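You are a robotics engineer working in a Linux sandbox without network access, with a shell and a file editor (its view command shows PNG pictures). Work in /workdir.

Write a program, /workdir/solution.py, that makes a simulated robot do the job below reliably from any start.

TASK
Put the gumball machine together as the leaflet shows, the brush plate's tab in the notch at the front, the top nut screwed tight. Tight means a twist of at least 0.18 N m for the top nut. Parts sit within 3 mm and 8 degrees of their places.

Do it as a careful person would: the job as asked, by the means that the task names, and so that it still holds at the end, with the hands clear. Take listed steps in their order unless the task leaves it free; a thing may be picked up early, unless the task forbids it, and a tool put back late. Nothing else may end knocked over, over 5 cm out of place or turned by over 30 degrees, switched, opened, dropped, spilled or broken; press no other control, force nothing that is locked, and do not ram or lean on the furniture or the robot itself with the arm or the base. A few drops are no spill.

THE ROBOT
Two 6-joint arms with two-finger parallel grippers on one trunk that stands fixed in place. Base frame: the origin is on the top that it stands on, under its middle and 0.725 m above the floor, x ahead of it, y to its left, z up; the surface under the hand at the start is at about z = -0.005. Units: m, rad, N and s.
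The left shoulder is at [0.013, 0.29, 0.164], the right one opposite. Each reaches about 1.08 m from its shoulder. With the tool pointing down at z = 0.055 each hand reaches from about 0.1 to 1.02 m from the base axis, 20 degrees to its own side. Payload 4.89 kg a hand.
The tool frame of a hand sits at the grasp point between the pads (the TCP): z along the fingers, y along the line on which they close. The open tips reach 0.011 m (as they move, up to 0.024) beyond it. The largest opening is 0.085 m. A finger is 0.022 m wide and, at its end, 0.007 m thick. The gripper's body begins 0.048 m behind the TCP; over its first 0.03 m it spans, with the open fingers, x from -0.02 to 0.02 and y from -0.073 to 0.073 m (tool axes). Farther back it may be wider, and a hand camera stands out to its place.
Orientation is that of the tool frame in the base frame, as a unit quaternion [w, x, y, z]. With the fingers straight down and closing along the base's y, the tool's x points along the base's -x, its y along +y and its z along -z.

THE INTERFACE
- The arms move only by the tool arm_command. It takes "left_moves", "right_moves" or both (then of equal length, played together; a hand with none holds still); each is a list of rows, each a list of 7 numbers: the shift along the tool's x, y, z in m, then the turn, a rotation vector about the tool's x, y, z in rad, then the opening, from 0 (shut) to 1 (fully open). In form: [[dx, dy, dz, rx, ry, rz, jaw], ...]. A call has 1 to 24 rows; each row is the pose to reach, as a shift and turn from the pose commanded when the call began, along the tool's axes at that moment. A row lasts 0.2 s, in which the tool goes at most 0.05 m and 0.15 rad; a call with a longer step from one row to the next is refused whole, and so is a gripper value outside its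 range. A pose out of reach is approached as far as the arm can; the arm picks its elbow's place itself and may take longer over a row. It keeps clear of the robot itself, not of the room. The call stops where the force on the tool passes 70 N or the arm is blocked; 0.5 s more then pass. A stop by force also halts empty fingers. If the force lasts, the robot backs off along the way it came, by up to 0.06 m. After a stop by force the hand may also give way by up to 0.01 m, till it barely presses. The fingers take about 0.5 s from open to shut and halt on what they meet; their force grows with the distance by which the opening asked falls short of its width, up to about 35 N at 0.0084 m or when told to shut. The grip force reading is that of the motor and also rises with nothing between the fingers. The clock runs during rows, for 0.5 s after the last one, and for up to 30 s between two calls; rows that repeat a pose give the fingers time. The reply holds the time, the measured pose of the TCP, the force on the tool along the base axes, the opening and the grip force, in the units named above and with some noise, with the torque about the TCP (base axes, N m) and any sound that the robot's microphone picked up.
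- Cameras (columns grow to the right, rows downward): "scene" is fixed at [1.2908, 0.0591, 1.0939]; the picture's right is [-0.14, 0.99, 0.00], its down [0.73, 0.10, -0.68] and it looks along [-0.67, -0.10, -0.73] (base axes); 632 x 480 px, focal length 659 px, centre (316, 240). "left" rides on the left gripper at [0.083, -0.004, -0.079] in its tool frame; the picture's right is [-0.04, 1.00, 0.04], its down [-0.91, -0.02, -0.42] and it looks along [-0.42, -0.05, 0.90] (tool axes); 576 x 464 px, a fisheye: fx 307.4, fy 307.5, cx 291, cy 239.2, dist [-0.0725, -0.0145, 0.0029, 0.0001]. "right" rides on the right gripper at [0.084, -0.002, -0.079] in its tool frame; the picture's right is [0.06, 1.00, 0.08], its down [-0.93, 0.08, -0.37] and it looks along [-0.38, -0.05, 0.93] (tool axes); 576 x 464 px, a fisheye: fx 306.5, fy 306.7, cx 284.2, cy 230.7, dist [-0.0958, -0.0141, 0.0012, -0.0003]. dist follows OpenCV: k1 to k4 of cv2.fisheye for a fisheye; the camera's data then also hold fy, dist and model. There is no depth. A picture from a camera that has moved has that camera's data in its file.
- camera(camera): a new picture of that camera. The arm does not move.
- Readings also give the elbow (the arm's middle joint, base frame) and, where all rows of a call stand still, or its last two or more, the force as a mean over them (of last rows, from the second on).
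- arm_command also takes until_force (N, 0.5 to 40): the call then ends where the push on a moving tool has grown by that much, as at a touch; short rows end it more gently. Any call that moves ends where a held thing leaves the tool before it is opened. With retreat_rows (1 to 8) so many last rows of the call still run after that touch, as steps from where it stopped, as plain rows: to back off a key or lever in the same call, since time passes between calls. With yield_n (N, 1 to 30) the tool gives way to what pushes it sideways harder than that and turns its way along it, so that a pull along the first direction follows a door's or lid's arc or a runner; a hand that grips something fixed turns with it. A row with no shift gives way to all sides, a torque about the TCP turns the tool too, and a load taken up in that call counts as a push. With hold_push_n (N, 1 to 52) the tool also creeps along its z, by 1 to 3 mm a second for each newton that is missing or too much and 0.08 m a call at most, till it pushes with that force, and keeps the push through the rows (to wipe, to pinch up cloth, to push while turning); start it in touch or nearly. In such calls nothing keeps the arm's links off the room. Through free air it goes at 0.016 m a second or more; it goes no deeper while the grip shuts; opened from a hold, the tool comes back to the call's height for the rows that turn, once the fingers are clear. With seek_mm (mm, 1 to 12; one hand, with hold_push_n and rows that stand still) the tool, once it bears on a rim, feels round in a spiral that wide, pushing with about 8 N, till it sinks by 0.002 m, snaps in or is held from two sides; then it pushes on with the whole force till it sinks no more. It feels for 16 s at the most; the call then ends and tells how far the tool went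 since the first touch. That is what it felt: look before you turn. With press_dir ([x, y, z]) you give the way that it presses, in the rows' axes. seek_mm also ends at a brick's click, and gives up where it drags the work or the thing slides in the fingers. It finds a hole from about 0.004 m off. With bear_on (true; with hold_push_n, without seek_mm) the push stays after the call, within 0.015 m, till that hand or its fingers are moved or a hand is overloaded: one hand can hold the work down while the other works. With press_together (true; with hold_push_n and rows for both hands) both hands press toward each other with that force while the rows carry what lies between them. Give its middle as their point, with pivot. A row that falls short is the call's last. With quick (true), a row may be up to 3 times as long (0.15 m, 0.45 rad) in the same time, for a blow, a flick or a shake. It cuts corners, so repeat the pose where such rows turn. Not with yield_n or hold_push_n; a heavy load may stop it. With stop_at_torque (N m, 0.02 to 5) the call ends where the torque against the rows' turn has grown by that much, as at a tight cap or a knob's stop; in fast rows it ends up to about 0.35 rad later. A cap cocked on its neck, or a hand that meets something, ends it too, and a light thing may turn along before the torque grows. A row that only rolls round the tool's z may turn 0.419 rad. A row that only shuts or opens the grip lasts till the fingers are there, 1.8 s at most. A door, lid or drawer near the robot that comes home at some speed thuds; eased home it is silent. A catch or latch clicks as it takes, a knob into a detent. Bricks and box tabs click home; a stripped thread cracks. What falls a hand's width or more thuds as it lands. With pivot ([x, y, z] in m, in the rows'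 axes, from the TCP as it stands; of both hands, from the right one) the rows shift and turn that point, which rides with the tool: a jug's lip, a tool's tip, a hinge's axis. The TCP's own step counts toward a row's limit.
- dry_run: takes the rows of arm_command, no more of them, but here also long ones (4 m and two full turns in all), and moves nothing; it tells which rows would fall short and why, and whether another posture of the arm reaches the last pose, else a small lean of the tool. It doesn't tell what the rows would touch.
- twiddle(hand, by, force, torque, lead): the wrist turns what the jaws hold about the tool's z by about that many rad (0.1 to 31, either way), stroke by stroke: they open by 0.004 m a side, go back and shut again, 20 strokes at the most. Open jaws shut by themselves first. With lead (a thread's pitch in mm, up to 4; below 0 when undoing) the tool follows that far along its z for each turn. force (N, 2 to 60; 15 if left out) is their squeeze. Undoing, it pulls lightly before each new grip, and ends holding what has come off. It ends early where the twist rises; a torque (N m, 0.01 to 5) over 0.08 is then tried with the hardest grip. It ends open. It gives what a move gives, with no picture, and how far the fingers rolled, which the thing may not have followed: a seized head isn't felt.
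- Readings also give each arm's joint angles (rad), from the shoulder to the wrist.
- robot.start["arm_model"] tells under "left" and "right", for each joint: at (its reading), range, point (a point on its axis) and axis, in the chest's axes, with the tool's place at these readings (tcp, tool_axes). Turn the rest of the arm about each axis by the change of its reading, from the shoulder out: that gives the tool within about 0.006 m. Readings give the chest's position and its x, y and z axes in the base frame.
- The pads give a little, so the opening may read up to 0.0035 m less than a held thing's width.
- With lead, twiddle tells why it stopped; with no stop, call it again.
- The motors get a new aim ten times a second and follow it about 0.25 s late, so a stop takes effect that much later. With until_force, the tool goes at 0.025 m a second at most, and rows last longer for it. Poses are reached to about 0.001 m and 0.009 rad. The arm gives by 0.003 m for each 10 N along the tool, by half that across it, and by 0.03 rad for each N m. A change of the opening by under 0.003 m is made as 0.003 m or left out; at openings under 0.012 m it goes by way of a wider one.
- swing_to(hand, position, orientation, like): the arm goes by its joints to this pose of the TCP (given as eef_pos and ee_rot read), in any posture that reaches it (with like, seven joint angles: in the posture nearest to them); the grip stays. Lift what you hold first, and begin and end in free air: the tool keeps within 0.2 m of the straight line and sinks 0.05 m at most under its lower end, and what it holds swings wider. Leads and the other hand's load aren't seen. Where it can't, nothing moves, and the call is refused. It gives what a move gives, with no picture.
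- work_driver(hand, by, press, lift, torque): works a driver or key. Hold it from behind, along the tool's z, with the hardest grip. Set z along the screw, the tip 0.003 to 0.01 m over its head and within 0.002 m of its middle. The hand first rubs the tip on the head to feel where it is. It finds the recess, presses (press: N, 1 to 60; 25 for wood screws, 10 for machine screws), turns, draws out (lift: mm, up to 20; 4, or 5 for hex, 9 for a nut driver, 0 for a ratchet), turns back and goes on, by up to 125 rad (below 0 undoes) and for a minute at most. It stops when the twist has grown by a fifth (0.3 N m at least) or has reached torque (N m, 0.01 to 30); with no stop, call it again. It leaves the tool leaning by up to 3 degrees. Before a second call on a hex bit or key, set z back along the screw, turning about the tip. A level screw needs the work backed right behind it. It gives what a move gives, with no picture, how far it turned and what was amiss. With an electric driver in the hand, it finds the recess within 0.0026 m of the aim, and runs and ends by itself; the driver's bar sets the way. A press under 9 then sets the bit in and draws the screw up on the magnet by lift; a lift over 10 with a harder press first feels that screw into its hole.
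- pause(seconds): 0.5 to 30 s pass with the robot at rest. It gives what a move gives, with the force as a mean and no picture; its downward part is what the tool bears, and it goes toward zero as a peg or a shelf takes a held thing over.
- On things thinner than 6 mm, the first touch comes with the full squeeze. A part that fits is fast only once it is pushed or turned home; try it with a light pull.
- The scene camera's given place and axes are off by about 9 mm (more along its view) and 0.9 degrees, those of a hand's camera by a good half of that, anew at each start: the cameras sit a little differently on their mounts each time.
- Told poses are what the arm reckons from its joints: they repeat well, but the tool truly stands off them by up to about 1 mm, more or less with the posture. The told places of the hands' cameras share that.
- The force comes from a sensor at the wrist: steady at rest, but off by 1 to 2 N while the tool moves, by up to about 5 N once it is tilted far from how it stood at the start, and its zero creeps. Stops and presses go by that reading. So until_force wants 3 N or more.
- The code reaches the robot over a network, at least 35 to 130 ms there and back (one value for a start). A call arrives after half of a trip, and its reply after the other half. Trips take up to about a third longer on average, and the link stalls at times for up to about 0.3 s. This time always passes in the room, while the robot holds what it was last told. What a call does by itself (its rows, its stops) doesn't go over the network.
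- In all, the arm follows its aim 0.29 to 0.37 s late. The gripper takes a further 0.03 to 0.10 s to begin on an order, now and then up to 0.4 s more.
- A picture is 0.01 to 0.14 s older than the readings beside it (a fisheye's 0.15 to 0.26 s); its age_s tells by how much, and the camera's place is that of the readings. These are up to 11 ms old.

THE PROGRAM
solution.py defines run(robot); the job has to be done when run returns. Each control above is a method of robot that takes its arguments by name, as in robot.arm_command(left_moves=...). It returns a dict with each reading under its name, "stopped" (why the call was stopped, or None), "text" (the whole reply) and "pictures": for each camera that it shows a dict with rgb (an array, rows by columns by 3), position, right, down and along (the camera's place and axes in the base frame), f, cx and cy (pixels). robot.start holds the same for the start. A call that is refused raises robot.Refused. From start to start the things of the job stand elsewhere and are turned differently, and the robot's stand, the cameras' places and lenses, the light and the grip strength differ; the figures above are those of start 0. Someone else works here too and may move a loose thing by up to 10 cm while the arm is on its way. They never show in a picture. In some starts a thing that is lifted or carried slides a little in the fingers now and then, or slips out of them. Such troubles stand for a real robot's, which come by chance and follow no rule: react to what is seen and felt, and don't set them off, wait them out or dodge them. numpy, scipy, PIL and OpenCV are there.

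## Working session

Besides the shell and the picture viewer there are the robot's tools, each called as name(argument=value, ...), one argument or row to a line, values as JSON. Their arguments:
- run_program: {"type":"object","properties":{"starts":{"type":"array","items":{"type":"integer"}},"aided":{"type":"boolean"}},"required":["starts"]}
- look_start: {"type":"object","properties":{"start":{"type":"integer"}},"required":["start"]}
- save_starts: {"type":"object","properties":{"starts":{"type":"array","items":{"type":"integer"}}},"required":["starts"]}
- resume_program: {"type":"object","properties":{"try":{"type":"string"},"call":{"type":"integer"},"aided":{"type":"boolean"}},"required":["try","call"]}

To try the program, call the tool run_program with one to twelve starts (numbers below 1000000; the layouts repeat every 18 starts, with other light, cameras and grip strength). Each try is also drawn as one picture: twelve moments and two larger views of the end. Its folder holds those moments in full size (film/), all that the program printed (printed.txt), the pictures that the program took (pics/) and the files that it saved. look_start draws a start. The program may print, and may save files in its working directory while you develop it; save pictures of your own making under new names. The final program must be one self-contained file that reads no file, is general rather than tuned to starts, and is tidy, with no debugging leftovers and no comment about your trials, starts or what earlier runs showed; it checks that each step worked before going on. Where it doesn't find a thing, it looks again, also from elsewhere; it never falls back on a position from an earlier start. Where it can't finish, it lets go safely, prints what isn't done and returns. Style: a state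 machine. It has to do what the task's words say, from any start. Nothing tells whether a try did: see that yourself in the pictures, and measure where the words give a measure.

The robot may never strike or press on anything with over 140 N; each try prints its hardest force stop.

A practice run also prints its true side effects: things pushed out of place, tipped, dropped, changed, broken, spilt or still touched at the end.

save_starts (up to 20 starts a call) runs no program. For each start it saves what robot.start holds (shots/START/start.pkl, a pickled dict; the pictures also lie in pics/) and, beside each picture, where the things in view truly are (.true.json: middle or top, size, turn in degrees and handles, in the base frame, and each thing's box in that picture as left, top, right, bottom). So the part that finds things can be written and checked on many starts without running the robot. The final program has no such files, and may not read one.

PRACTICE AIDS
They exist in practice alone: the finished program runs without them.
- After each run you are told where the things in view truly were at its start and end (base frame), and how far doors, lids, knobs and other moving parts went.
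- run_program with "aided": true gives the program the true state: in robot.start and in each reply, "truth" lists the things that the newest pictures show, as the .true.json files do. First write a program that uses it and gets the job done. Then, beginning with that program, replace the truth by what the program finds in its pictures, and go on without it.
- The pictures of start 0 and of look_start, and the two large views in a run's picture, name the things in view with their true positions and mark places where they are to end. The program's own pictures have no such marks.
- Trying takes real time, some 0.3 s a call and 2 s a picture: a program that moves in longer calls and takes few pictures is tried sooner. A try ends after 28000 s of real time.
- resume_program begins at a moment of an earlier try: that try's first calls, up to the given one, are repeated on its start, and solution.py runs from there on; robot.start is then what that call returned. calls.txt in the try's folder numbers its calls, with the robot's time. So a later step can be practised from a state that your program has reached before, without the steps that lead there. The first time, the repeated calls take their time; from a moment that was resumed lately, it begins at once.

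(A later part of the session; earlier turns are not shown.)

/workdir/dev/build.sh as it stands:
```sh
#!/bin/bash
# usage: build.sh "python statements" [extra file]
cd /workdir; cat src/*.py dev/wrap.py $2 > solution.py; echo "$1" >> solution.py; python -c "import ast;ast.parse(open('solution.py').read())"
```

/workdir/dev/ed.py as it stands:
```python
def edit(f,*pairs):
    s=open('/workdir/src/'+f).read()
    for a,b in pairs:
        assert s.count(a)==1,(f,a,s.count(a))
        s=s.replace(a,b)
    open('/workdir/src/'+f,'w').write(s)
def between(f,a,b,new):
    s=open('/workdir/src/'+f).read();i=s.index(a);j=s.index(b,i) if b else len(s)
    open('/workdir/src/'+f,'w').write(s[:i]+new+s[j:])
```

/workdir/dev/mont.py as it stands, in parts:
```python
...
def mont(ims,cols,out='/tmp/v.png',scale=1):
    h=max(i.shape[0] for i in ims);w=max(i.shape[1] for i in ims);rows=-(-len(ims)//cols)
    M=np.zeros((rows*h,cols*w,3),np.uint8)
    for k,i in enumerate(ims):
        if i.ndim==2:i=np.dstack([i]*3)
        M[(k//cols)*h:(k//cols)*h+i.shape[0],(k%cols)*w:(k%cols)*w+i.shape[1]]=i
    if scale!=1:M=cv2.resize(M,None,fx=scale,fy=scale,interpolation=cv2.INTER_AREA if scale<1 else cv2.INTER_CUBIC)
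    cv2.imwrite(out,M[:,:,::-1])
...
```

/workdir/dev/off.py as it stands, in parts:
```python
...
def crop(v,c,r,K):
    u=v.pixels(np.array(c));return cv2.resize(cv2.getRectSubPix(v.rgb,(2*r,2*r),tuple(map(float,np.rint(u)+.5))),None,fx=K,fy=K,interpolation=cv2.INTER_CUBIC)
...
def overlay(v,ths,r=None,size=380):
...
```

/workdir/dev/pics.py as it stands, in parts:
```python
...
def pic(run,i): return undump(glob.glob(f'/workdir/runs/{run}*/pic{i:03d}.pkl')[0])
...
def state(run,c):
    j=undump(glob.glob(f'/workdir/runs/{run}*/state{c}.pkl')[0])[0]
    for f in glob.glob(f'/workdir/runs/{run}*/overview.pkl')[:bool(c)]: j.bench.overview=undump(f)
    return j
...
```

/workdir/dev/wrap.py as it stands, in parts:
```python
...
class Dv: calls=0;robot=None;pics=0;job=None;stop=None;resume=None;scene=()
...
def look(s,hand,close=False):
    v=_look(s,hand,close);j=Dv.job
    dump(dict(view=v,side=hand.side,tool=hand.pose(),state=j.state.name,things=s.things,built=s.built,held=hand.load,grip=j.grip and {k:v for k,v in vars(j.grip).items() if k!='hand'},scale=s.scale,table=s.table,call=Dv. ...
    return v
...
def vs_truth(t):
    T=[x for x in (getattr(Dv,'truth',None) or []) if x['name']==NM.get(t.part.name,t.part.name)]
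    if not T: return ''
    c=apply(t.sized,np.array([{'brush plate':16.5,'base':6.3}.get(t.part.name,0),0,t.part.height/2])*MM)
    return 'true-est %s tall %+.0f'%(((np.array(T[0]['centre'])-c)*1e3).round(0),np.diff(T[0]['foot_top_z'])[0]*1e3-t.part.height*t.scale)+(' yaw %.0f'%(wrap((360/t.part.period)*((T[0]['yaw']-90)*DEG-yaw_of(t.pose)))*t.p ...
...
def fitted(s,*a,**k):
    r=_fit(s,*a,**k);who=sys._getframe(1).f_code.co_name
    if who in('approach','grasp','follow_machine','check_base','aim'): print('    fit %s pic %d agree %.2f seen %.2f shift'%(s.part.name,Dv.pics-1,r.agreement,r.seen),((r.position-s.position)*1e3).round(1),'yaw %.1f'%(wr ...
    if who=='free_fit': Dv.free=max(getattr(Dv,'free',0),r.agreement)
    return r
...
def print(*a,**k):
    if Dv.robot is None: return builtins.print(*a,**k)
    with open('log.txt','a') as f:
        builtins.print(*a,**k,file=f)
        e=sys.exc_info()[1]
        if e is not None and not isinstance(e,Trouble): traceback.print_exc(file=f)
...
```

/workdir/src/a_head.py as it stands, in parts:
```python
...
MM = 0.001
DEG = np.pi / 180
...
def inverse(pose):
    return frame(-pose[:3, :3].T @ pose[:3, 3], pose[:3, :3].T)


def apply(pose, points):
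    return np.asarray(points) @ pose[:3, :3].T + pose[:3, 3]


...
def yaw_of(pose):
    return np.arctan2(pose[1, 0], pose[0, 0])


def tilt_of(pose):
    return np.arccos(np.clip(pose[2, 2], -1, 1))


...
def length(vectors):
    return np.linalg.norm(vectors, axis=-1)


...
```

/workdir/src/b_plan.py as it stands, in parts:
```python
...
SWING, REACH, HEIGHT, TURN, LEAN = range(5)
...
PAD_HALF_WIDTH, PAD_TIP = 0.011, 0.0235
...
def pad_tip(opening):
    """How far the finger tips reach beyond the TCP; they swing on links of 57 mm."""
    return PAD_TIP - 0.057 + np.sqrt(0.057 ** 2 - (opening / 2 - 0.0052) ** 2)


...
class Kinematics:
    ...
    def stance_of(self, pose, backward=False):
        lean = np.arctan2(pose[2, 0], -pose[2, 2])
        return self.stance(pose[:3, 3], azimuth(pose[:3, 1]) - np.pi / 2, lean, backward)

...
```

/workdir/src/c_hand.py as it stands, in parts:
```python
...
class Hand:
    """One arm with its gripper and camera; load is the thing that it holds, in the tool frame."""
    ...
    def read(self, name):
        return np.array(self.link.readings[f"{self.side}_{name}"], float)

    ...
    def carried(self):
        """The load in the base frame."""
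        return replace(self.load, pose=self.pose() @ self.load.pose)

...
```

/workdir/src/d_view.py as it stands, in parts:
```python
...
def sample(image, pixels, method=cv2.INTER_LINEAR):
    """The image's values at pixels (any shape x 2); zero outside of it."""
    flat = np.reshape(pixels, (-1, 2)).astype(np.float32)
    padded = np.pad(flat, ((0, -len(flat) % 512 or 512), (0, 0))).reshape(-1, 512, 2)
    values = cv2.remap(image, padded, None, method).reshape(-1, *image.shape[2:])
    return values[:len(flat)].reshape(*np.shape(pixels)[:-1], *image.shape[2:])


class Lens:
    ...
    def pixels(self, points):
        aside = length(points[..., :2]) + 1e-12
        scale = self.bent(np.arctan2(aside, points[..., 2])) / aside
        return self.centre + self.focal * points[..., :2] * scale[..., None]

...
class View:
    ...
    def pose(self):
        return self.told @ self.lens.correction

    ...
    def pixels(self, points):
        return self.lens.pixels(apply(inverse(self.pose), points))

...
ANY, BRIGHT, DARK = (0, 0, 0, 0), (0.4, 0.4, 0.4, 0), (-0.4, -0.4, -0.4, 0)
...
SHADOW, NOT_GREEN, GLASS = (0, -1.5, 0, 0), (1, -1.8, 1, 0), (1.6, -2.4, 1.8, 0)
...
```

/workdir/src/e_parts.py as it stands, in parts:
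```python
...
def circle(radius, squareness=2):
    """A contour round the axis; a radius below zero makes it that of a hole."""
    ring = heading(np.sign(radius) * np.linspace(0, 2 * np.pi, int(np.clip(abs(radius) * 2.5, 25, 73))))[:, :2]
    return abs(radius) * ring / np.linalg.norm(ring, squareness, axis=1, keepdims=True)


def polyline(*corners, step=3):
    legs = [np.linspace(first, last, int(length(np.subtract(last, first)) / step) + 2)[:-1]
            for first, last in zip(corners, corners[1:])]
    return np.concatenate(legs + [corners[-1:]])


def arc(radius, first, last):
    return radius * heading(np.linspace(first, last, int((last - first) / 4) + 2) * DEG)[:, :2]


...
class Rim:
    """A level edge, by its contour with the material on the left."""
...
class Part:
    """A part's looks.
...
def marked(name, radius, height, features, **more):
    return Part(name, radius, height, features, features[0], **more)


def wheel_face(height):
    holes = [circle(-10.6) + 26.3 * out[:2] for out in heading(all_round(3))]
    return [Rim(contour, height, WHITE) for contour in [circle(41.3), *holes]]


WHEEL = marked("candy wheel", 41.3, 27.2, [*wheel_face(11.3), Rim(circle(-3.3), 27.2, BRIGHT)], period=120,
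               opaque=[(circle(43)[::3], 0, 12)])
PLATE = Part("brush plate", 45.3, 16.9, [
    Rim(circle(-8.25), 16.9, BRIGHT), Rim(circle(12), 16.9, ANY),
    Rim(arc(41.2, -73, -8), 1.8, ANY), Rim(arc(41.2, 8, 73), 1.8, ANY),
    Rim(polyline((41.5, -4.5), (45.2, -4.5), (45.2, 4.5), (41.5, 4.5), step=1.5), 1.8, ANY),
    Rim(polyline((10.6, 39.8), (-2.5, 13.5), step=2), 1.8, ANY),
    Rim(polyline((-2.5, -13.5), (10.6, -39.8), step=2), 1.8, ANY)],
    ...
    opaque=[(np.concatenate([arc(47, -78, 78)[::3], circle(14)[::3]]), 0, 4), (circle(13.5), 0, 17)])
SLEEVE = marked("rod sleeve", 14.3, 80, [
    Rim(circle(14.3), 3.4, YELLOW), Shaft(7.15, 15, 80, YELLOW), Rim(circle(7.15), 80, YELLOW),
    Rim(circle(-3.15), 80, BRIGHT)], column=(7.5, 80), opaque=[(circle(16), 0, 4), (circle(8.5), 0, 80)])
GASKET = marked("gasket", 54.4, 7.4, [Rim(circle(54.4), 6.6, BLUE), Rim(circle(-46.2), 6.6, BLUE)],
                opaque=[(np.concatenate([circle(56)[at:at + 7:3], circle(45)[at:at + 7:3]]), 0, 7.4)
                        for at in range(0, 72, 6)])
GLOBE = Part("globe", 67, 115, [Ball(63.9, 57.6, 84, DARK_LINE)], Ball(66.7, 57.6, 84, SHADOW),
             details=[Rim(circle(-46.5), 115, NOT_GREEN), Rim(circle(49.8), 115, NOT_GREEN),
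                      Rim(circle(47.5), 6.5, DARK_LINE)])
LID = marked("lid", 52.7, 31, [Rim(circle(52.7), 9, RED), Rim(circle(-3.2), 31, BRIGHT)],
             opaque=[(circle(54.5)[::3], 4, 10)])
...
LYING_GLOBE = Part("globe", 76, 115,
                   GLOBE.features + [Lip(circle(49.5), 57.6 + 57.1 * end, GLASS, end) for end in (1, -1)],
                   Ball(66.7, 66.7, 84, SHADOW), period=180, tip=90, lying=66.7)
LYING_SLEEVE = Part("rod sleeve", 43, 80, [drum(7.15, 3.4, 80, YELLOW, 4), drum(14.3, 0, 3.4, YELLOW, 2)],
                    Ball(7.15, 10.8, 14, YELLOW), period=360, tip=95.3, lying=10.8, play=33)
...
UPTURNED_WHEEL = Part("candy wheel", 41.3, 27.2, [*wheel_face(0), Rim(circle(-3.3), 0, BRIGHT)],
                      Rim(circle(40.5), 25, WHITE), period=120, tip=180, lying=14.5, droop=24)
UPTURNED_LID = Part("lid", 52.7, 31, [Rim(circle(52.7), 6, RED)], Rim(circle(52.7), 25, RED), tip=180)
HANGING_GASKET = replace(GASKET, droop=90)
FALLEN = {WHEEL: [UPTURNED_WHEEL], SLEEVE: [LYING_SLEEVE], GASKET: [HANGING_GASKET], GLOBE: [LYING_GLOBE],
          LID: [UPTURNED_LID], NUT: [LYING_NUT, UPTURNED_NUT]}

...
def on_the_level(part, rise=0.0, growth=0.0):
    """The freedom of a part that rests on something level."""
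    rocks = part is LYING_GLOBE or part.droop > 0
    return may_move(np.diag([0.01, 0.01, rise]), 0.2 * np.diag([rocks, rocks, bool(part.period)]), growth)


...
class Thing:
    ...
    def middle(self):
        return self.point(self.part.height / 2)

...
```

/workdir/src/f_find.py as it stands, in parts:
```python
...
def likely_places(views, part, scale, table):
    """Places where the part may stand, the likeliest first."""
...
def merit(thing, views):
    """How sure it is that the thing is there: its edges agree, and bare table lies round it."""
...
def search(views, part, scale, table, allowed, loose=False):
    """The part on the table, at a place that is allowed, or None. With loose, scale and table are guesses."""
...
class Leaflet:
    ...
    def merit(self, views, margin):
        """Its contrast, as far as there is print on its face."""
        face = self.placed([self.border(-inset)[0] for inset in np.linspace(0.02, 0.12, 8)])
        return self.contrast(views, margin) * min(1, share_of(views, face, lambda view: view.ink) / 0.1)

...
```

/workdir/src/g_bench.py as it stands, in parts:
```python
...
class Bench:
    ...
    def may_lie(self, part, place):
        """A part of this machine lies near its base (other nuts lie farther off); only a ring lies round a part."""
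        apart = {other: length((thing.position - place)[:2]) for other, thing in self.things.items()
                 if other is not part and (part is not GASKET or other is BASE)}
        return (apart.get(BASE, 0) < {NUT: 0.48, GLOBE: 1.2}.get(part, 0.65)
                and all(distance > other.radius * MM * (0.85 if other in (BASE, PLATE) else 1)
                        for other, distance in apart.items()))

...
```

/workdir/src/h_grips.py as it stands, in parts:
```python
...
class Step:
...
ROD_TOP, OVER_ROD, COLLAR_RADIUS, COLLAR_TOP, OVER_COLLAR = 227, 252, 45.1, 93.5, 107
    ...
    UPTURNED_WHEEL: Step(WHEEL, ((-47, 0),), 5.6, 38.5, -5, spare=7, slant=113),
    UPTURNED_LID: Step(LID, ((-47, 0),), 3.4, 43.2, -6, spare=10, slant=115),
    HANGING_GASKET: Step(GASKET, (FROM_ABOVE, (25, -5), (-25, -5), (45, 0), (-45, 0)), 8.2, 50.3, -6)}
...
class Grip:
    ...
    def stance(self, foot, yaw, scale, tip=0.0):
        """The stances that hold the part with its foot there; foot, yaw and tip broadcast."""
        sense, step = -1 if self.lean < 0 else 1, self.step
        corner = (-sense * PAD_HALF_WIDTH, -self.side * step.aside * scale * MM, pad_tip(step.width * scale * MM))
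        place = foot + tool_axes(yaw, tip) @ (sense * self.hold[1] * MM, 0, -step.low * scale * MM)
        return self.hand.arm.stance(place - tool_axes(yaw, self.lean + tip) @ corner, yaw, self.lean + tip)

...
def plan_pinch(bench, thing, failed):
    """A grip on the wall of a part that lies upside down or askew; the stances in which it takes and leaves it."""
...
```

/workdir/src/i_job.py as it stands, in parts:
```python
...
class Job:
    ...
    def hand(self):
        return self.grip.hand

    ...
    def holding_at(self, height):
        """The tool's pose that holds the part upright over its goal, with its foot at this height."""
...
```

```bash
cd /workdir && cat dev/brief.sh dev/short.sh; grep -v "^\[\|^    " runs/066*/log.txt | cut -c10-150; sed -n '/1 CHOOSE/,$p' runs/066_start508/log.txt | cut -c1-170 | head -50
```

```text
#!/bin/bash
# troubles of runs
for d in /workdir/runs/$1*; do echo "== $d"; grep -n -E '^[A-Z_]+:|^the |^not |SLID|  ! |Traceback|Error' $d/log.txt | cut -c1-150 | head -${2:-25}; done
#!/bin/bash
for d in /workdir/runs/$1*; do echo "== ${d##*/} $(grep -c SLID $d/log.txt) slid, $(grep -c 'feel True' $d/log.txt) touches"; grep -n -E '^[A-Z_]+:|^the [^g]|^the g[al]|^not |heard|Traceback|Error' $d/log.txt | cut -c1-110 | head -${2:-25}; done
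start500/log.txt:the gumball machine is put together
start501/log.txt:GRASP: the rod sleeve has slid in the fingers
start501/log.txt:the gumball machine is put together
start502/log.txt:the top nut is not where it was
start502/log.txt:the gumball machine is put together
start503/log.txt:the gumball machine is put together
start504/log.txt:SCREW: the top nut did not catch its thread
start504/log.txt:the gumball machine is put together
start505/log.txt:the gumball machine is put together
start506/log.txt:CARRY: the brush plate slipped out of the fingers
start506/log.txt:the gumball machine is put together
start507/log.txt:the globe is not where it was
start507/log.txt:APPROACH: no free way for the left arm
start507/log.txt:the gumball machine is put together
start508/log.txt:CARRY: the candy wheel slipped out of the fingers
start508/log.txt:CARRY: the brush plate slipped out of the fingers
start508/log.txt:SEEK: not found: brush plate
start508/log.txt:SEEK: not found: brush plate
start508/log.txt:SEEK: not found: brush plate
start508/log.txt:SEEK: not found: brush plate
start508/log.txt:not fitted: brush plate, rod sleeve, gasket, globe, lid, top nut
start509/log.txt:the gumball machine is put together
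start510/log.txt:the gumball machine is put together
start511/log.txt:GRASP: the candy wheel slipped out of the fingers
start511/log.txt:the gumball machine is put together
[call 134 t 301 real 457] 1 CHOOSE
    grip left (56, 5) 0 yaws 95 184 room 10 
[call 134 t 301 real 457] 1 SIGHT
    fit base pic 44 agree 0.82 seen 2.00 shift [-1.3 -0.3  1.3] yaw -0.1 true-est [ 1.  1. -1.] tall -1 yaw -0
[call 141 t 315 real 473] 1 APPROACH
    fit brush plate pic 45 agree 0.98 seen 1.00 shift [-0.9  0.9  0. ] yaw 0.2 true-est [0. 0. 2.] tall +0 yaw -0
    fit brush plate pic 46 agree 0.76 seen 1.00 shift [-0.1  0.2  0. ] yaw 0.0 true-est [ 0. -0.  2.] tall +0 yaw -0
[call 148 t 333 real 492] 1 GRASP
    fit brush plate pic 47 agree 0.60 seen 0.78 shift [-0.7 -1.3  0. ] yaw -0.6 true-est [1. 1. 2.] tall +0 yaw 0
    hold pic 48 agree 0.54 free 0.77 slide [ 0.2  0.3 -0.3] turn [0.5 0.  0.3] true-est [2. 1. 2.] tall +0 yaw 0
[call 156 t 343 real 505] 1 CARRY
    route planner
    ! 158 heard: thud
    ! 158 stopped in row 19 (left hand): the held thing left the tool; the commanded pose is now the measured one
CARRY: the brush plate slipped out of the fingers
[call 158 t 354 real 521] 1 RECOVER
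[call 162 t 359 real 526] 1 SEEK
    fit base pic 50 agree 0.86 seen 2.00 shift [1.  0.4 0. ] yaw 0.2 true-est [-0.  1.  0.] tall -1 yaw -0
    find brush plate pic 50 False
    find brush plate pic 50 False
    find brush plate pic 51 False
    find brush plate pic 52 False
    find brush plate pic 53 False
    find brush plate pic 54 False
    find brush plate pic 55 False
    find brush plate pic 56 False
    find brush plate pic 57 False
    find brush plate pic 58 False
    find brush plate pic 59 False
    find brush plate pic 60 False
    find brush plate pic 61 False
    find brush plate pic 62 False
    find brush plate pic 63 False
    find brush plate pic 64 False
    find brush plate pic 65 False
SEEK: not found: brush plate
[call 202 t 507 real 727] 1 RECOVER
[call 202 t 507 real 727] 1 SEEK
    fit base pic 67 agree 0.83 seen 2.00 shift [0.2 0.1 0. ] yaw 0.3 true-est [-0.  1.  0.] tall -1 yaw -1
    find brush plate pic 67 False
    find brush plate pic 67 False
    find brush plate pic 68 False
    find brush plate pic 69 False
    find brush plate pic 70 False
    find brush plate pic 71 False
    find brush plate pic 72 False
    find brush plate pic 73 False
    find brush plate pic 74 False
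    find brush plate pic 75 False
    find brush plate pic 76 False
```

```bash
cd /workdir && cat > /tmp/t.py <<'E'
import sys;sys.argv=['x']
exec(open('/workdir/dev/pics.py').read())
run='066_start508';c=np.array([.278,.022,0]);L=[]
for i in range(49,83):
    v=pic(run,i)['view'];u=v.pixels(c)
    if sample(v.clear,u[None],cv2.INTER_NEAREST)[0]: L.append((length(v.eye-c),i,v))
L.sort(key=lambda x:x[0]);print([(round(a,2),i) for a,i,v in L])
mont([crop(v,c,50,4) for a,i,v in L[:6]],3)
j=state(run,156);print(j.hand.pose()[:3,3],j.hand.stance(),j.hand.arm.stance_of(j.holding_at(OVER_ROD)))
j=state(run,158);print(j.hand.pose()[:3,3],j.hand.stance())
E
rm -f /tmp/v.png; python /tmp/t.py
```

```text
[(np.float64(0.32), 63), (np.float64(0.34), 69), (np.float64(0.35), 64), (np.float64(0.36), 51), (np.float64(0.39), 60), (np.float64(0.42), 65), (np.float64(0.42), 61), (np.float64(0.42), 76), (np.float64(0.49), 68), (np.float64(0.49), 79), (np.float64(0.52), 56), (np.float64(0.54), 54), (np.float64(0.55), 55), (np.float64(0.57), 75), (np.float64(0.59), 66), (np.float64(0.59), 49), (np.float64(0.6), 57)]
[ 0.7969 -0.1471  0.0622] [-0.3058  0.7978  0.1987  1.9587  0.9715] [-0.9128  0.7554  0.424  -2.1625  0.9728]
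[0.3365 0.0509 0.3373] [-0.6128  0.6093  0.5085  0.0522  0.7852]
```

View /tmp/v.png

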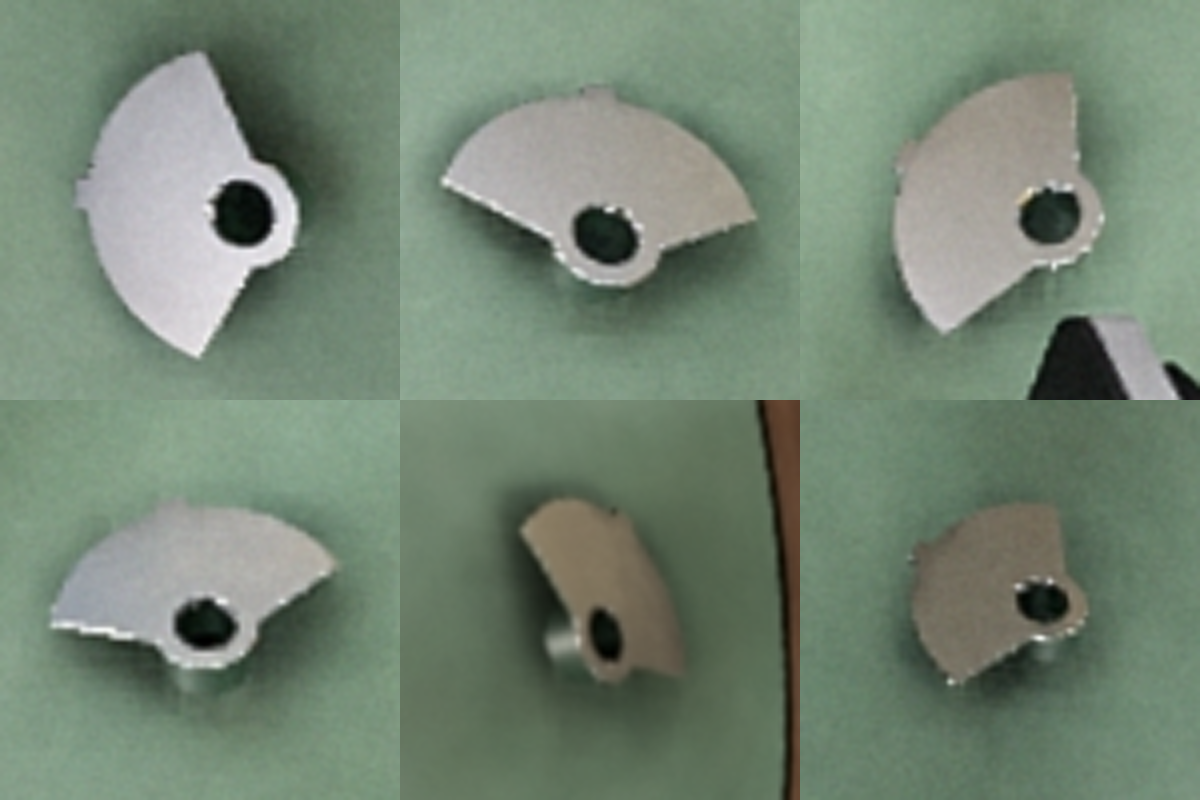

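```bash
cd /workdir && cat > /tmp/e.py <<'E'
exec(open('/workdir/dev/ed.py').read())
between('e_parts.py','PLATE = Part("brush plate"','SLEEVE = marked','''PLATE = Part("brush plate", 45.3, 16.9, [Rim(circle(-8.25), 16.9, BRIGHT), Rim(circle(12), 16.9, ANY), *plate_face(1.8)],
             Rim(circle(41.2), 1.8, NOT_GREEN), column=(12.2, 16.9), period=360,
             opaque=[(np.concatenate([arc(47, -78, 78)[::3], circle(14)[::3]]), 0, 4), (circle(13.5), 0, 17)])
'''.replace('16.9, [Rim','16.9,\n             [Rim'))
edit('e_parts.py',('''WHEEL = marked("candy wheel", 41.3, 27.2, [*wheel_face(11.3)''','''def plate_face(height):
    tab = polyline((41.5, -4.5), (45.2, -4.5), (45.2, 4.5), (41.5, 4.5), step=1.5)
    sides = polyline((10.6, 39.8), (-2.5, 13.5), step=2), polyline((-2.5, -13.5), (10.6, -39.8), step=2)
    return [Rim(contour, height, ANY) for contour in [arc(41.2, -73, -8), arc(41.2, 8, 73), tab, *sides]]


WHEEL = marked("candy wheel", 41.3, 27.2, [*wheel_face(11.3)'''),
('UPTURNED_LID = Part','''UPTURNED_PLATE = Part("brush plate", 45.3, 16.9,
                      [Rim(circle(-8.25), 0, BRIGHT), Rim(arc(12, 115, 245), 0, ANY), *plate_face(0.5)],
                      Rim(circle(40), 7, NOT_GREEN), period=360, tip=155.5, lying=12.7, droop=3)
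UPTURNED_LID = Part'''),
('''{WHEEL: [UPTURNED_WHEEL], SLEEVE: [LYING_SLEEVE], GASKET: [HANGING_GASKET], GLOBE: [LYING_GLOBE],
          LID:''','''{WHEEL: [UPTURNED_WHEEL], PLATE: [UPTURNED_PLATE], SLEEVE: [LYING_SLEEVE], GASKET: [HANGING_GASKET],
          GLOBE: [LYING_GLOBE], LID:'''))
E
python /tmp/e.py; cat > /tmp/t.py <<'E'
import sys;sys.argv=['x']
exec(open('/workdir/dev/pics.py').read())
run='066_start508';j=state(run,162);b=j.bench
V={i:pic(run,i)['view'] for i in (49,50,51,54,55,56,60,61,63,64,65,68,69,76)}
ims=[]
for name,ch in (('arc',{}),('hole',dict(mark=Rim(circle(-8),20.4,BRIGHT),droop=0,play=3.5)),('hole0',dict(play=0)),('arc0',dict(mark=Rim(circle(40),7,NOT_GREEN),play=6))):
    vars(UPTURNED_PLATE).update(ch);print(name)
    for I in ((49,50),(49,50,51),(63,64),(60,61),(65,69),(76,68),(54,55,56)):
        W=[V[i] for i in I];t0=time.time();t=search(W,UPTURNED_PLATE,b.scale,b.table,lambda p:b.may_lie(PLATE,p))
        P=likely_places(W,UPTURNED_PLATE,b.scale,b.table);P=np.array([p for p in P if b.may_lie(PLATE,p)]);k=np.argmin(length(P[:,:2]-(t.middle[:2] if t else (.267,.01))))
        print('  ',I,k,P[k,:2],t and ('%.2f'%merit(t,W),t.middle,'%.0f %.0f'%(yaw_of(t.pose)/DEG,tilt_of(t.pose)/DEG)),'%.1fs'%(time.time()-t0))
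        if name=='arc' and I in((63,64),(60,61)) and t: ims+=[overlay(v,t,size=300) for v in W]
mont(ims,4)
E
rm -f /tmp/v.png; python /tmp/t.py
```

```text
arc
   (49, 50) 19 [0.288 0.033] None 6.0s
   (49, 50, 51) 0 [0.288 0.033] ('0.82', array([0.2898, 0.033 , 0.0057]), '-133 160') 8.1s
   (63, 64) 0 [0.288 0.03 ] ('0.76', array([0.2904, 0.032 , 0.0056]), '-134 161') 7.1s
   (60, 61) 0 [0.288 0.033] ('0.72', array([0.2892, 0.0329, 0.0059]), '-132 160') 4.5s
   (65, 69) 0 [0.285 0.033] ('0.79', array([0.2892, 0.0328, 0.0056]), '-132 160') 5.6s
   (76, 68) 0 [0.285 0.033] ('0.85', array([0.2903, 0.0327, 0.0059]), '-133 159') 5.0s
   (54, 55, 56) 0 [0.288 0.03 ] ('0.81', array([0.2883, 0.0328, 0.0058]), '-132 160') 3.1s
hole
   (49, 50) 72 [0.318 0.015] None 3.8s
   (49, 50, 51) 188 [0.252 0.012] None 5.2s
   (63, 64) 11 [0.249 0.003] None 3.4s
   (60, 61) 44 [0.252 0.027] None 3.5s
   (65, 69) 16 [0.246 0.006] None 3.7s
   (76, 68) 2 [0.288 0.03 ] ('0.93', array([0.2902, 0.0339, 0.0058]), '-133 156') 2.9s
   (54, 55, 56) 22 [ 0.267 -0.018] None 3.1s
hole0
   (49, 50) 323 [0.246 0.03 ] None 2.7s
   (49, 50, 51) 165 [0.252 0.012] None 3.7s
   (63, 64) 0 [0.288 0.03 ] ('0.65', array([0.29  , 0.0329, 0.0058]), '-134 156') 2.4s
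   (60, 61) 33 [0.252 0.027] None 2.2s
   (65, 69) 0 [0.288 0.03 ] ('0.71', array([0.2886, 0.0332, 0.0058]), '-132 156') 2.6s
   (76, 68) 0 [0.288 0.03 ] ('0.93', array([0.2902, 0.0339, 0.0058]), '-133 156') 2.1s
   (54, 55, 56) 2 [0.288 0.03 ] ('0.76', array([0.2893, 0.0324, 0.0058]), '-133 156') 2.2s
arc0
   (49, 50) 17 [0.285 0.033] None 3.1s
   (49, 50, 51) 0 [0.288 0.033] ('0.71', array([0.289 , 0.0328, 0.0058]), '-132 156') 4.9s
   (63, 64) 0 [0.288 0.03 ] ('0.64', array([0.2901, 0.033 , 0.0058]), '-134 156') 3.1s
   (60, 61) 0 [0.288 0.033] ('0.70', array([0.2888, 0.0336, 0.0058]), '-132 156') 2.3s
   (65, 69) 0 [0.285 0.033] ('0.71', array([0.2886, 0.0331, 0.0058]), '-132 156') 3.0s
   (76, 68) 0 [0.285 0.033] ('0.94', array([0.2902, 0.0339, 0.0058]), '-133 156') 1.8s
   (54, 55, 56) 0 [0.288 0.027] ('0.76', array([0.2893, 0.0324, 0.0058]), '-133 156') 2.4s
```

View /tmp/v.png

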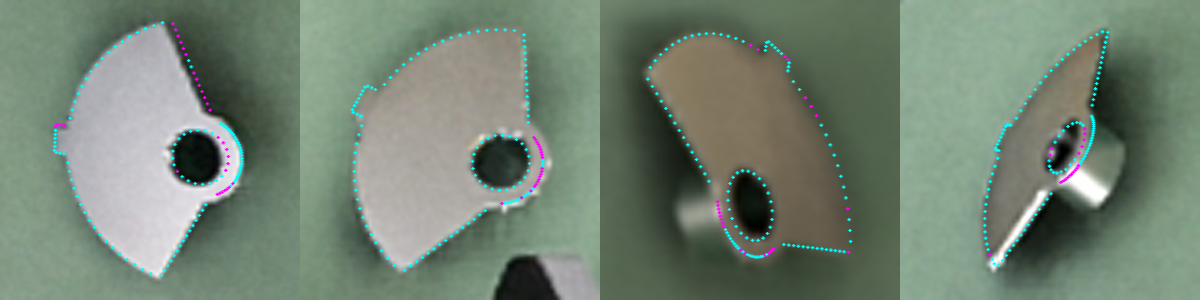

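```bash
cd /workdir && cat > /tmp/e.py <<'E'
exec(open('/workdir/dev/ed.py').read())
edit('h_grips.py',("    UPTURNED_LID: Step","    UPTURNED_PLATE: Step(PLATE, ((-47, 0),), 6.3, -8.85, -6.5, spare=8, slant=113),\n    UPTURNED_LID: Step"))
E
python /tmp/e.py; cat > /tmp/t.py <<'E'
import sys;sys.argv=['x']
exec(open('/workdir/dev/pics.py').read())
run='066_start508';j=state(run,162);b=j.bench
P={i:pic(run,i) for i in (51,54,55,56,60,61,63,64,65,68,69,76,79,75,66)}
for side in('left','right'):
    W=[p['view'] for p in P.values() if p['side']==side]
    t=search(W,UPTURNED_PLATE,b.scale,b.table,lambda p:b.may_lie(PLATE,p))
    print(side,len(W),t.agreement,tilt_of(t.pose)/DEG)
    for k in range(3): t=t.fitted(W,on_the_level(t.part,0.005),0)
    print(side,len(W),t.agreement,tilt_of(t.pose)/DEG,(t.middle[2]-b.table)/b.scale*1e3,t.middle)
b.things[PLATE]=t
g,picks,at=plan_pinch(b,t,[])
print(g.hand.side,g.side,g.pick_yaw/DEG,g.tip/DEG,picks,at)
T=g.hand.arm.pose(picks[0]);print('corner in part',apply(inverse(t.sized),apply(T,(PAD_HALF_WIDTH,0,pad_tip(0.0065))))*1e3)
L=inverse(T)@t.sized;E=g.hand.arm.pose(at)@L
print((apply(E,MM*np.array([(10.6,39.8,0),(10.6,-39.8,0),(45,0,0),(0,0,17),(0,0,0)]))[:,2]-b.table)*1e3)
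E
python /tmp/t.py
```

```text
left 8 0.7681517374106084 160.05444528207425
left 8 0.8080626494923336 158.20280483607556 14.297723446765204 [0.2899 0.0324 0.0075]
right 7 0.8395612910237962 157.82478681533323
right 7 0.8327322393907445 157.9519891681465 12.833028457277472 [0.2899 0.0332 0.006 ]
right -1 -42.98751499108037 0.005957288499684296 [[ 1.178   0.577   0.2    -1.9283 -0.8202]
 [ 1.178   0.577   0.22   -1.9283 -0.8202]
 [ 1.178   0.577   0.3    -1.9283 -0.8202]] [ 0.3471  0.481   0.1371 -1.1325  1.1519]
corner in part [-7.1862  0.0023  6.7515]
[85.9575  8.3797 52.5093 52.0413 45.5229]
```

```bash
cd /workdir && cat > /tmp/e.py <<'E'
exec(open('/workdir/dev/ed.py').read())
edit('h_grips.py',("6.3, -8.85, -6.5, spare=8","6.3, -10.3, -7, spare=8"))
edit('e_parts.py',("tip=155.5, lying=12.7, droop=3","tip=158, lying=12.7, play=6"))
E
python /tmp/e.py; dev/build.sh "Dv.resume=('066_start508',162);Dv.stop=(1,'SIGHT');MOST_ATTEMPTS=5"
```

```text
(no output)
```

resume_program(
  try="066_start508",
  call=162,
  aided=true,
)

```text
start 508: the program ran to its end; ended at 488 s after 38 calls; force stops 0; side effects: none; picture: runs/067_start508/film.png
truly, at the start (base frame, m): candy wheel middle [0.716, -0.394, 0.008], turned -66.0 degrees; brush plate middle [0.785, -0.167, 0.003], turned -48.0 degrees; rod sleeve middle [0.495, -0.259, 0.036], turned -133.0 degrees; gasket middle [0.699, -0.649, -0.002], turned 154.0 degrees; globe middle [0.542, 0.045, 0.054], turned -3.0 degrees; gumball machine lid middle [0.555, -0.48, 0.01], turned -31.0 degrees; top nut middle [0.689, -0.059, 0.006], turned 88.0 degrees; gumball machine base middle [0.63, -0.251, 0.113], turned 41.0 degrees; thumb nut middle [0.503, 0.286, 0.007], turned -40.0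 degrees; scrap tray middle [0.707, 0.275, 0.007], turned 116.0 degrees
truly, at the end (base frame, m): candy wheel middle [0.626, -0.247, 0.083], turned -78.0 degrees; brush plate middle [0.315, 0.178, 0.003], turned -168.0 degrees; rod sleeve middle [0.495, -0.259, 0.036], turned -133.0 degrees; gasket middle [0.699, -0.649, -0.002], turned 154.0 degrees; globe middle [0.542, 0.045, 0.054], turned -3.0 degrees; gumball machine lid middle [0.555, -0.48, 0.01], turned -31.0 degrees; top nut middle [0.689, -0.059, 0.006], turned 88.0 degrees; thumb nut middle [0.503, 0.286, 0.007], turned -40.0 degrees; gumball machine base middle [0.63, -0.251, 0.113], turned 41.0 degrees; thumb nut middle [0.529, 0.345, 0.007], turned -26.0 degrees; thumb nut middle [0.513, 0.419, 0.007], turned -40.0 degrees; leaflet middle [0.271, -0.487, 0.124], turned 79.0 degrees; scrap tray middle [0.707, 0.275, 0.007], turned 116.0 degrees; leaflet middle [0.224, 0.502, 0.124], turned 113.0 degrees; clamp plate middle [0.532, 0.519, 0.001], turned 86.0 degrees
```

```bash
cd /workdir && cut -c1-170 runs/067_start508/log.txt | grep -v "False$" | head -60
```

```text
[call 162 t 359 real 0] 1 SEEK
    fit base pic 50 agree 0.87 seen 2.00 shift [1.  0.2 0. ] yaw 0.3 true-est [-0.  1.  0.] tall -1 yaw -0
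    find brush plate pic 51 ('0.78', 158, array([0.2892, 0.0328, 0.0058]), array([ 0.2524,  0.2768, -0.9272]), 'true-est [-0.  1.  1.] tall +24 yaw 179')
    find brush plate pic 53 ('0.77', 158, array([0.2895, 0.0323, 0.0058]), array([ 0.2548,  0.2746, -0.9272]), 'true-est [-0.  2.  1.] tall +24 yaw 180')
[call 174 t 402 real 56] 1 CHOOSE
    grip left (56, 5) 0 yaws 95 184 room 10 
[call 174 t 402 real 56] 1 PINCH
    feel False h 32.8 df [0.1 0.4 0.2]
[call 182 t 426 real 76] 1 TOPPLE
    route planner
    ! 184 heard: thud
    ! 184 stopped in row 14 (right hand): the held thing left the tool; the commanded pose is now the measured one
TOPPLE: the brush plate slipped out of the fingers
[call 184 t 434 real 86] 1 RECOVER
[call 190 t 449 real 98] 1 SEEK
    fit base pic 55 agree 0.83 seen 2.00 shift [0.6 0.1 0. ] yaw 0.1 true-est [-1.  1.  0.] tall -1 yaw -0
    find brush plate pic 56 ('0.55', 0.0, array([0.3192, 0.1606, 0.0013]), array([0., 0., 1.]), 'true-est [1. 1. 2.] tall +0 yaw -7')
    find brush plate pic 58 ('0.93', 0.0, array([0.3191, 0.1618, 0.0013]), array([0., 0., 1.]), 'true-est [-0. -1.  2.] tall +0 yaw -0')
[call 200 t 488 real 147] 1 CHOOSE
    grip right (56, 5) 0 yaws 402 251 room 39 
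[call 200 t 488 real 147] 1 SIGHT
```

```bash
cd /workdir && cat dev/p_flip.py; grep -A22 "^--- 18[0-4] " runs/067_start508/replies.txt | grep "^---\|right_width\|right_grasp\|right_eef_pos\|right_force"; cat > dev/p_watch.py <<'E'

_play=Hand.play
def play(s,poses,**o):
    j=Dv.job
    if j.state.name not in('PINCH','TOPPLE') or s is not j.hand: return _play(s,poses,**o)
    for part in np.array_split(np.array(poses),-(-len(poses)//(12 if s.load and not o else 99))):
        r=_play(s,part,**o)
        if s.pose()[2,3]<.12 or s.load: j.look();print('    watch pic',Dv.pics-1,'w %.4f'%s.read('width'),'lean %.0f'%(s.stance()[LEAN]/DEG),s.pose()[:3,3],vs_truth(s.carried()) if s.load else '')
        if r: return r
    return False
Hand.play=play
E
dev/build.sh "Dv.resume=('067_start508',174);Dv.stop=(1,'SEEK');MOST_ATTEMPTS=5" dev/p_watch.py
```

```text
def until(j,*S):
    while j.state.name not in S+('DONE','FINISH'): j.state=j.act()
    return j.state.name in S
def probe(j):
    j.state=j.act();b=j.bench;part=LID
    b.built=list(PARTS[:PARTS.index(part)]);j.state=State.CHOOSE;j.setbacks=0;j.failed=[]
    if not until(j,'CARRY'): return
    h=j.hand;b.things[part]=h.carried();spots=np.array([*itertools.islice(b.free_spots(part),30)]);b.things.pop(part)
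    lean=h.stance()[LEAN]-112*DEG
    P=np.array([(*(s+0.065*UP),y,lean) for s in spots for y in all_round(24)]);S=h.stances_for(P)
    sp=b.space(h,other=False);sp.in_tool=h.shape();c=np.minimum(sp.clearance([raised(S,0.02),raised(S,0.15)]).min(0),0.03)-0.002*abs(S[:,TURN]-h.stance()[TURN])
    s=S[np.argmax(c)];print('room',c.max())
    b.make_way(h,[s]);b.travel(h,raised(s,0.12));h.move(h.arm.pose(raised(s,0.02)))
    j.lost_at=np.append(h.carried().middle[:2],b.table);h.load=None;h.grip(0.04);h.move(shifted(h.pose(),-0.05*h.pose()[:3,2]));j.rise();h.grip(MAX_OPENING)
    print('TIPPED',part.name);tru(j,'lid');j.state=State.SEEK;j.setbacks=4;j.failed=[]
    until(j,'APPROACH')
--- 180 arm_command {'until_force': 4}
right_eef_pos: [0.2868, 0.0439, 0.0351]
right_force: [-0.5, -2.9, 1.3]
right_width: 0.0156
right_grasp_force: 0.0
--- 181 arm_command {}
right_eef_pos: [0.2872, 0.044, 0.0359]
right_force: [0.4, -2.8, 3.6]
right_width: 0.006
right_grasp_force: 19.9
--- 182 arm_command {}
right_eef_pos: [0.2871, 0.0438, 0.0528]
right_force: [-0.4, -3.0, -0.1]
right_width: 0.006
right_grasp_force: 21.1
--- 183 arm_command {}
right_eef_pos: [0.3203, 0.0605, 0.1461]
right_force: [-0.4, -1.2, -0.2]
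right_width: 0.006
right_grasp_force: 20.3
--- 184 arm_command {}
right_eef_pos: [0.3114, 0.0571, 0.2093]
right_force: [0.4, 2.9, -0.8]
right_width: 0.0
right_grasp_force: 18.0
```

resume_program(
  try="067_start508",
  call=174,
  aided=true,
)

```text
start 508: the program ran to its end; ended at 455 s after 32 calls; force stops 0; side effects: none; picture: runs/068_start508/film.png
truly, at the start (base frame, m): candy wheel middle [0.716, -0.394, 0.008], turned -66.0 degrees; brush plate middle [0.785, -0.167, 0.003], turned -48.0 degrees; rod sleeve middle [0.495, -0.259, 0.036], turned -133.0 degrees; gasket middle [0.699, -0.649, -0.002], turned 154.0 degrees; globe middle [0.542, 0.045, 0.054], turned -3.0 degrees; gumball machine lid middle [0.555, -0.48, 0.01], turned -31.0 degrees; top nut middle [0.689, -0.059, 0.006], turned 88.0 degrees; gumball machine base middle [0.63, -0.251, 0.113], turned 41.0 degrees; thumb nut middle [0.503, 0.286, 0.007], turned -40.0 degrees; scrap tray middle [0.707, 0.275, 0.007], turned 116.0 degrees
truly, at the end (base frame, m): candy wheel middle [0.626, -0.247, 0.083], turned -78.0 degrees; brush plate middle [0.259, 0.02, 0.003], turned -35.0 degrees; rod sleeve middle [0.495, -0.259, 0.036], turned -133.0 degrees; gasket middle [0.699, -0.649, -0.002], turned 154.0 degrees; globe middle [0.542, 0.045, 0.054], turned -3.0 degrees; gumball machine lid middle [0.555, -0.48, 0.01], turned -31.0 degrees; top nut middle [0.689, -0.059, 0.006], turned 88.0 degrees; thumb nut middle [0.503, 0.286, 0.007], turned -40.0 degrees; gumball machine base middle [0.63, -0.251, 0.113], turned 41.0 degrees; thumb nut middle [0.529, 0.345, 0.007], turned -26.0 degrees
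```

```bash
cd /workdir && cut -c1-170 runs/068_start508/log.txt | grep -v "False$" | head -60
```

```text
[call 174 t 402 real 0] 1 CHOOSE
    grip left (56, 5) 0 yaws 95 184 room 10 
[call 174 t 402 real 0] 1 PINCH
    watch pic 54 w 0.0156 lean -47 [0.2864 0.0435 0.0591] 
    watch pic 55 w 0.0156 lean -47 [0.287  0.0443 0.0353] 
    feel False h 32.9 df [-0.1  0.4  0.1]
    watch pic 56 w 0.0064 lean -47 [0.2871 0.0447 0.0364] 
    watch pic 57 w 0.0060 lean -47 [0.2871 0.0439 0.0538] true-est [-0.  1.  1.] tall +23 yaw -179
[call 186 t 424 real 23] 1 TOPPLE
    route planner
    watch pic 58 w 0.0060 lean -47 [0.2868 0.0437 0.2131] true-est [0. 1. 1.] tall +24 yaw -179
    watch pic 59 w 0.0060 lean -2 [0.323  0.0678 0.1386] true-est [-0.  0.  1.] tall +70 yaw -163
    watch pic 60 w 0.0060 lean 45 [0.3106 0.0574 0.2071] true-est [ 1.  0. -0.] tall +67 yaw -17
    watch pic 61 w 0.0060 lean 66 [0.3105 0.0262 0.2208] true-est [ 1. -0. -0.] tall +75 yaw 18
    watch pic 62 w 0.0060 lean 66 [0.3106 0.0268 0.0887] true-est [1. 0. 0.] tall +75 yaw 18
    watch pic 63 w 0.0060 lean 66 [0.3103 0.0263 0.031 ] true-est [1. 1. 1.] tall +76 yaw 20
    feel True h 35.9 df [ 0.  -0.2  0.1]
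    watch pic 64 w 0.0060 lean 66 [0.3106 0.0264 0.0319] 
    watch pic 65 w 0.0127 lean 66 [0.3107 0.0264 0.0319] 
    watch pic 66 w 0.0127 lean 66 [ 0.3529 -0.0151  0.0449] 
    feel False h 31.2 df [ 0.1  0.4 -0.2]
[call 206 t 455 real 60] 1 SEEK
```

```bash
cd /workdir && cat > /tmp/t.py <<'E'
import sys;sys.argv=['x']
exec(open('/workdir/dev/pics.py').read())
mont([cv2.resize(pic('068_start508',i)['view'].rgb[130:400,150:420],None,fx=1.3,fy=1.3) for i in (54,55,56,57,62,64,65,66)],4)
E
rm -f /tmp/v.png; python /tmp/t.py; sed -n '/^class Space/,$p' src/b_plan.py
```

```text
class Space:
    """The free room of one arm, with paths through it.

    posts are upright cylinders (x, y, radius, top, whether the gripper is meant to come close);
    solids are convex, each given by its planes (outward normal, offset); balls cover the rest of
    the robot; load covers what the hand holds; swing is where the arm stands now.
    """

    CLUTTER_HEIGHT = 0.045

    def __init__(self, arm, swing, hand, load, table, posts, solids, balls):
        self.arm, self.table, self.solids = arm, table, solids
        self.in_tool = np.concatenate([hand, load])
        self.posts = posts
        self.balls = np.concatenate([balls, MAST_BALLS])
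        self.load_from = len(ARM_BALLS) + len(hand)
        self.random = np.random.default_rng(0)
        self.swings = [self.last_swing(swing, sense) for sense in (-1, 1)]

    def last_swing(self, swing, sense):
        """How far the arm can swing before its shoulder meets something."""
        stances = np.outer(swing + sense * all_round(120), np.eye(5)[SWING]) + (0, 0.4, 0.6, 0, 0)
        gaps = self.gaps(stances)[:, :SHOULDER_BALLS].min(1)
        return stances[np.append(np.flatnonzero(gaps < min(0.004, gaps[0] - 0.001)), -1)[0], SWING]

    def clearance(self, stances):
        """The least of the arm's ease and its gaps to anything else."""
        shape, stances = np.shape(stances)[:-1], np.reshape(stances, (-1, 5))
        result = np.where(np.searchsorted(self.swings, stances[:, SWING]) == 1, self.arm.joints(stances)[1], -1)
        reached = np.flatnonzero(result > -0.1)
        for first in range(0, len(reached), 200):
            batch = reached[first:first + 200]
            result[batch] = np.minimum(result[batch], self.gaps(stances[batch]).min(1))
        return result.reshape(shape)

    def gaps(self, stances):
        centres, radii = self.arm.balls(stances, self.in_tool)
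        gaps = ball_gaps(centres, self.balls[:, :3], self.balls[:, 3])

        def limit(balls, distance):
            gaps[:, balls] = np.minimum(gaps[:, balls], distance)

        for x, y, radius, top, close in self.posts:
            balls = slice(len(ARM_BALLS) + 4 if close else None)
            aside, above = length(centres[:, balls, :2] - (x, y)) - radius, centres[:, balls, 2] - top
            limit(balls, np.hypot(np.maximum(aside, 0), np.maximum(above, 0)))
        for planes in self.solids:
            limit(slice(None), np.max(centres @ planes[:, :3].T - planes[:, 3], -1))
        links, hand = slice(SHOULDER_BALLS, len(ARM_BALLS)), slice(len(ARM_BALLS), self.load_from - 4)
        limit(links, centres[:, links, 2] - self.table - self.CLUTTER_HEIGHT)
        limit(hand, centres[:, hand, 2] - self.table + 0.04)
        limit(slice(self.load_from, None), centres[:, self.load_from:, 2] - self.table)
        wrist, gripper = slice(FOREARM_BALLS, None), slice(len(ARM_BALLS) + 4, None)
        foot = self.arm.shoulder - np.outer([0.06, 0.13], UP)
        limit(wrist, ball_gaps(centres[:, wrist], foot, np.array([0.075, 0.1])))
        limit(wrist, ball_gaps(centres[:, wrist], centres[:, :UPPER_BALLS], radii[:UPPER_BALLS]))
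        forearm = slice(UPPER_BALLS, FOREARM_BALLS + 3)
        limit(gripper, ball_gaps(centres[:, gripper], centres[:, forearm], radii[forearm]))
        gaps -= radii
        gaps[:, :SHOULDER_BALLS + 2] *= 4       # the shoulder moves on a fixed circle: it needs less room
        return gaps

    @staticmethod
    def line(start, goal, step=0.012):
        count = int(length((goal - start) * STANCE_METRES) / step) + 2
        return np.linspace(start, goal, count)

    def checker(self, start, goal, berth):
        """A test of stances on a way between two ends, near which the berth may be narrower."""
        ends = np.array([start, goal])
        room = self.clearance(ends)

        def passable(stances):
            apart = length((stances[:, None] - ends) * STANCE_METRES)
            needed = np.where(apart < 0.05, room, np.maximum(room, 0) + 0.25 * (apart - 0.05)).min(1) - 0.003
            return (np.all(np.abs(np.diff(stances, axis=0)) < 1)
                    and np.all((self.clearance(stances) >= np.minimum(berth, needed)) | (apart[:, 0] < 0.02)))
        return passable

    def path(self, start, goal):
        """Stances from start to goal with as wide a berth as can be had, or None."""
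        if self.clearance(goal) < -0.05 or self.gaps(goal[None]).min() < 0:
            return None

        def free(first, second):
            return passable(self.line(first, second))

        for berth, search in ((0.04, self.arch), (0.025, self.arch), (0.025, self.tree),
                              (0.012, self.arch), (0.012, self.tree), (0.002, self.tree)):
            passable = self.checker(start, goal, berth)
            path = search(start, goal, free)
            if path:
                return self.shortened(path, free)
        return None

    @staticmethod
    def arch(start, goal, free):
        """Up, across and down, as low as will do; a hand that leans less turns more freely."""
        for lean, rise in itertools.product((90 * DEG, 49 * DEG), (0.0, 0.05, 0.1, 0.16, 0.22)):
            first, last = start.copy(), goal.copy()
            first[HEIGHT] = last[HEIGHT] = max(start[HEIGHT], goal[HEIGHT]) + rise
            first[LEAN], last[LEAN] = min(start[LEAN], lean), min(goal[LEAN], lean)
            if free(first, last) and free(start, first) and free(last, goal):
                return [start, first, last, goal]
        return None

    def tree(self, start, goal, free):
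        """Two random trees, grown from both ends till they meet."""
        low, high = np.minimum(start, goal), np.maximum(start, goal)
        low = np.minimum(low, [low[SWING] - 0.7, 0.15, 0.3, -2.9, 35 * DEG])
        high = np.maximum(high, [high[SWING] + 0.7, 0.75, 0.72, 2.9, 0])
        trees = [[[start]], [[goal]]]
        for attempt in range(500):
            target = self.random.uniform(low, high)
            tips = {}
            for which in (attempt % 2, 1 - attempt % 2):
                branches = trees[which]
                apart = length((np.array([branch[-1] for branch in branches]) - target) * STANCE_METRES)
                branch = branches[np.argmin(apart)]
                for stance in self.line(branch[-1], target, 0.08)[1:]:
                    if not free(branch[-1], stance):
                        break
                    branch = branch + [stance]
                    branches.append(branch)
                tips[which], target = branch, branch[-1]
            if np.allclose(tips[0][-1], tips[1][-1]):
                return tips[0] + tips[1][-2::-1]
        return None

    @staticmethod
    def shortened(path, free):
        kept, here = [path[0]], 0
        while here < len(path) - 1:
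            here = next(there for there in range(len(path) - 1, here, -1)
                        if there == here + 1 or free(path[here], path[there]))
            kept.append(path[here])
        return kept
```

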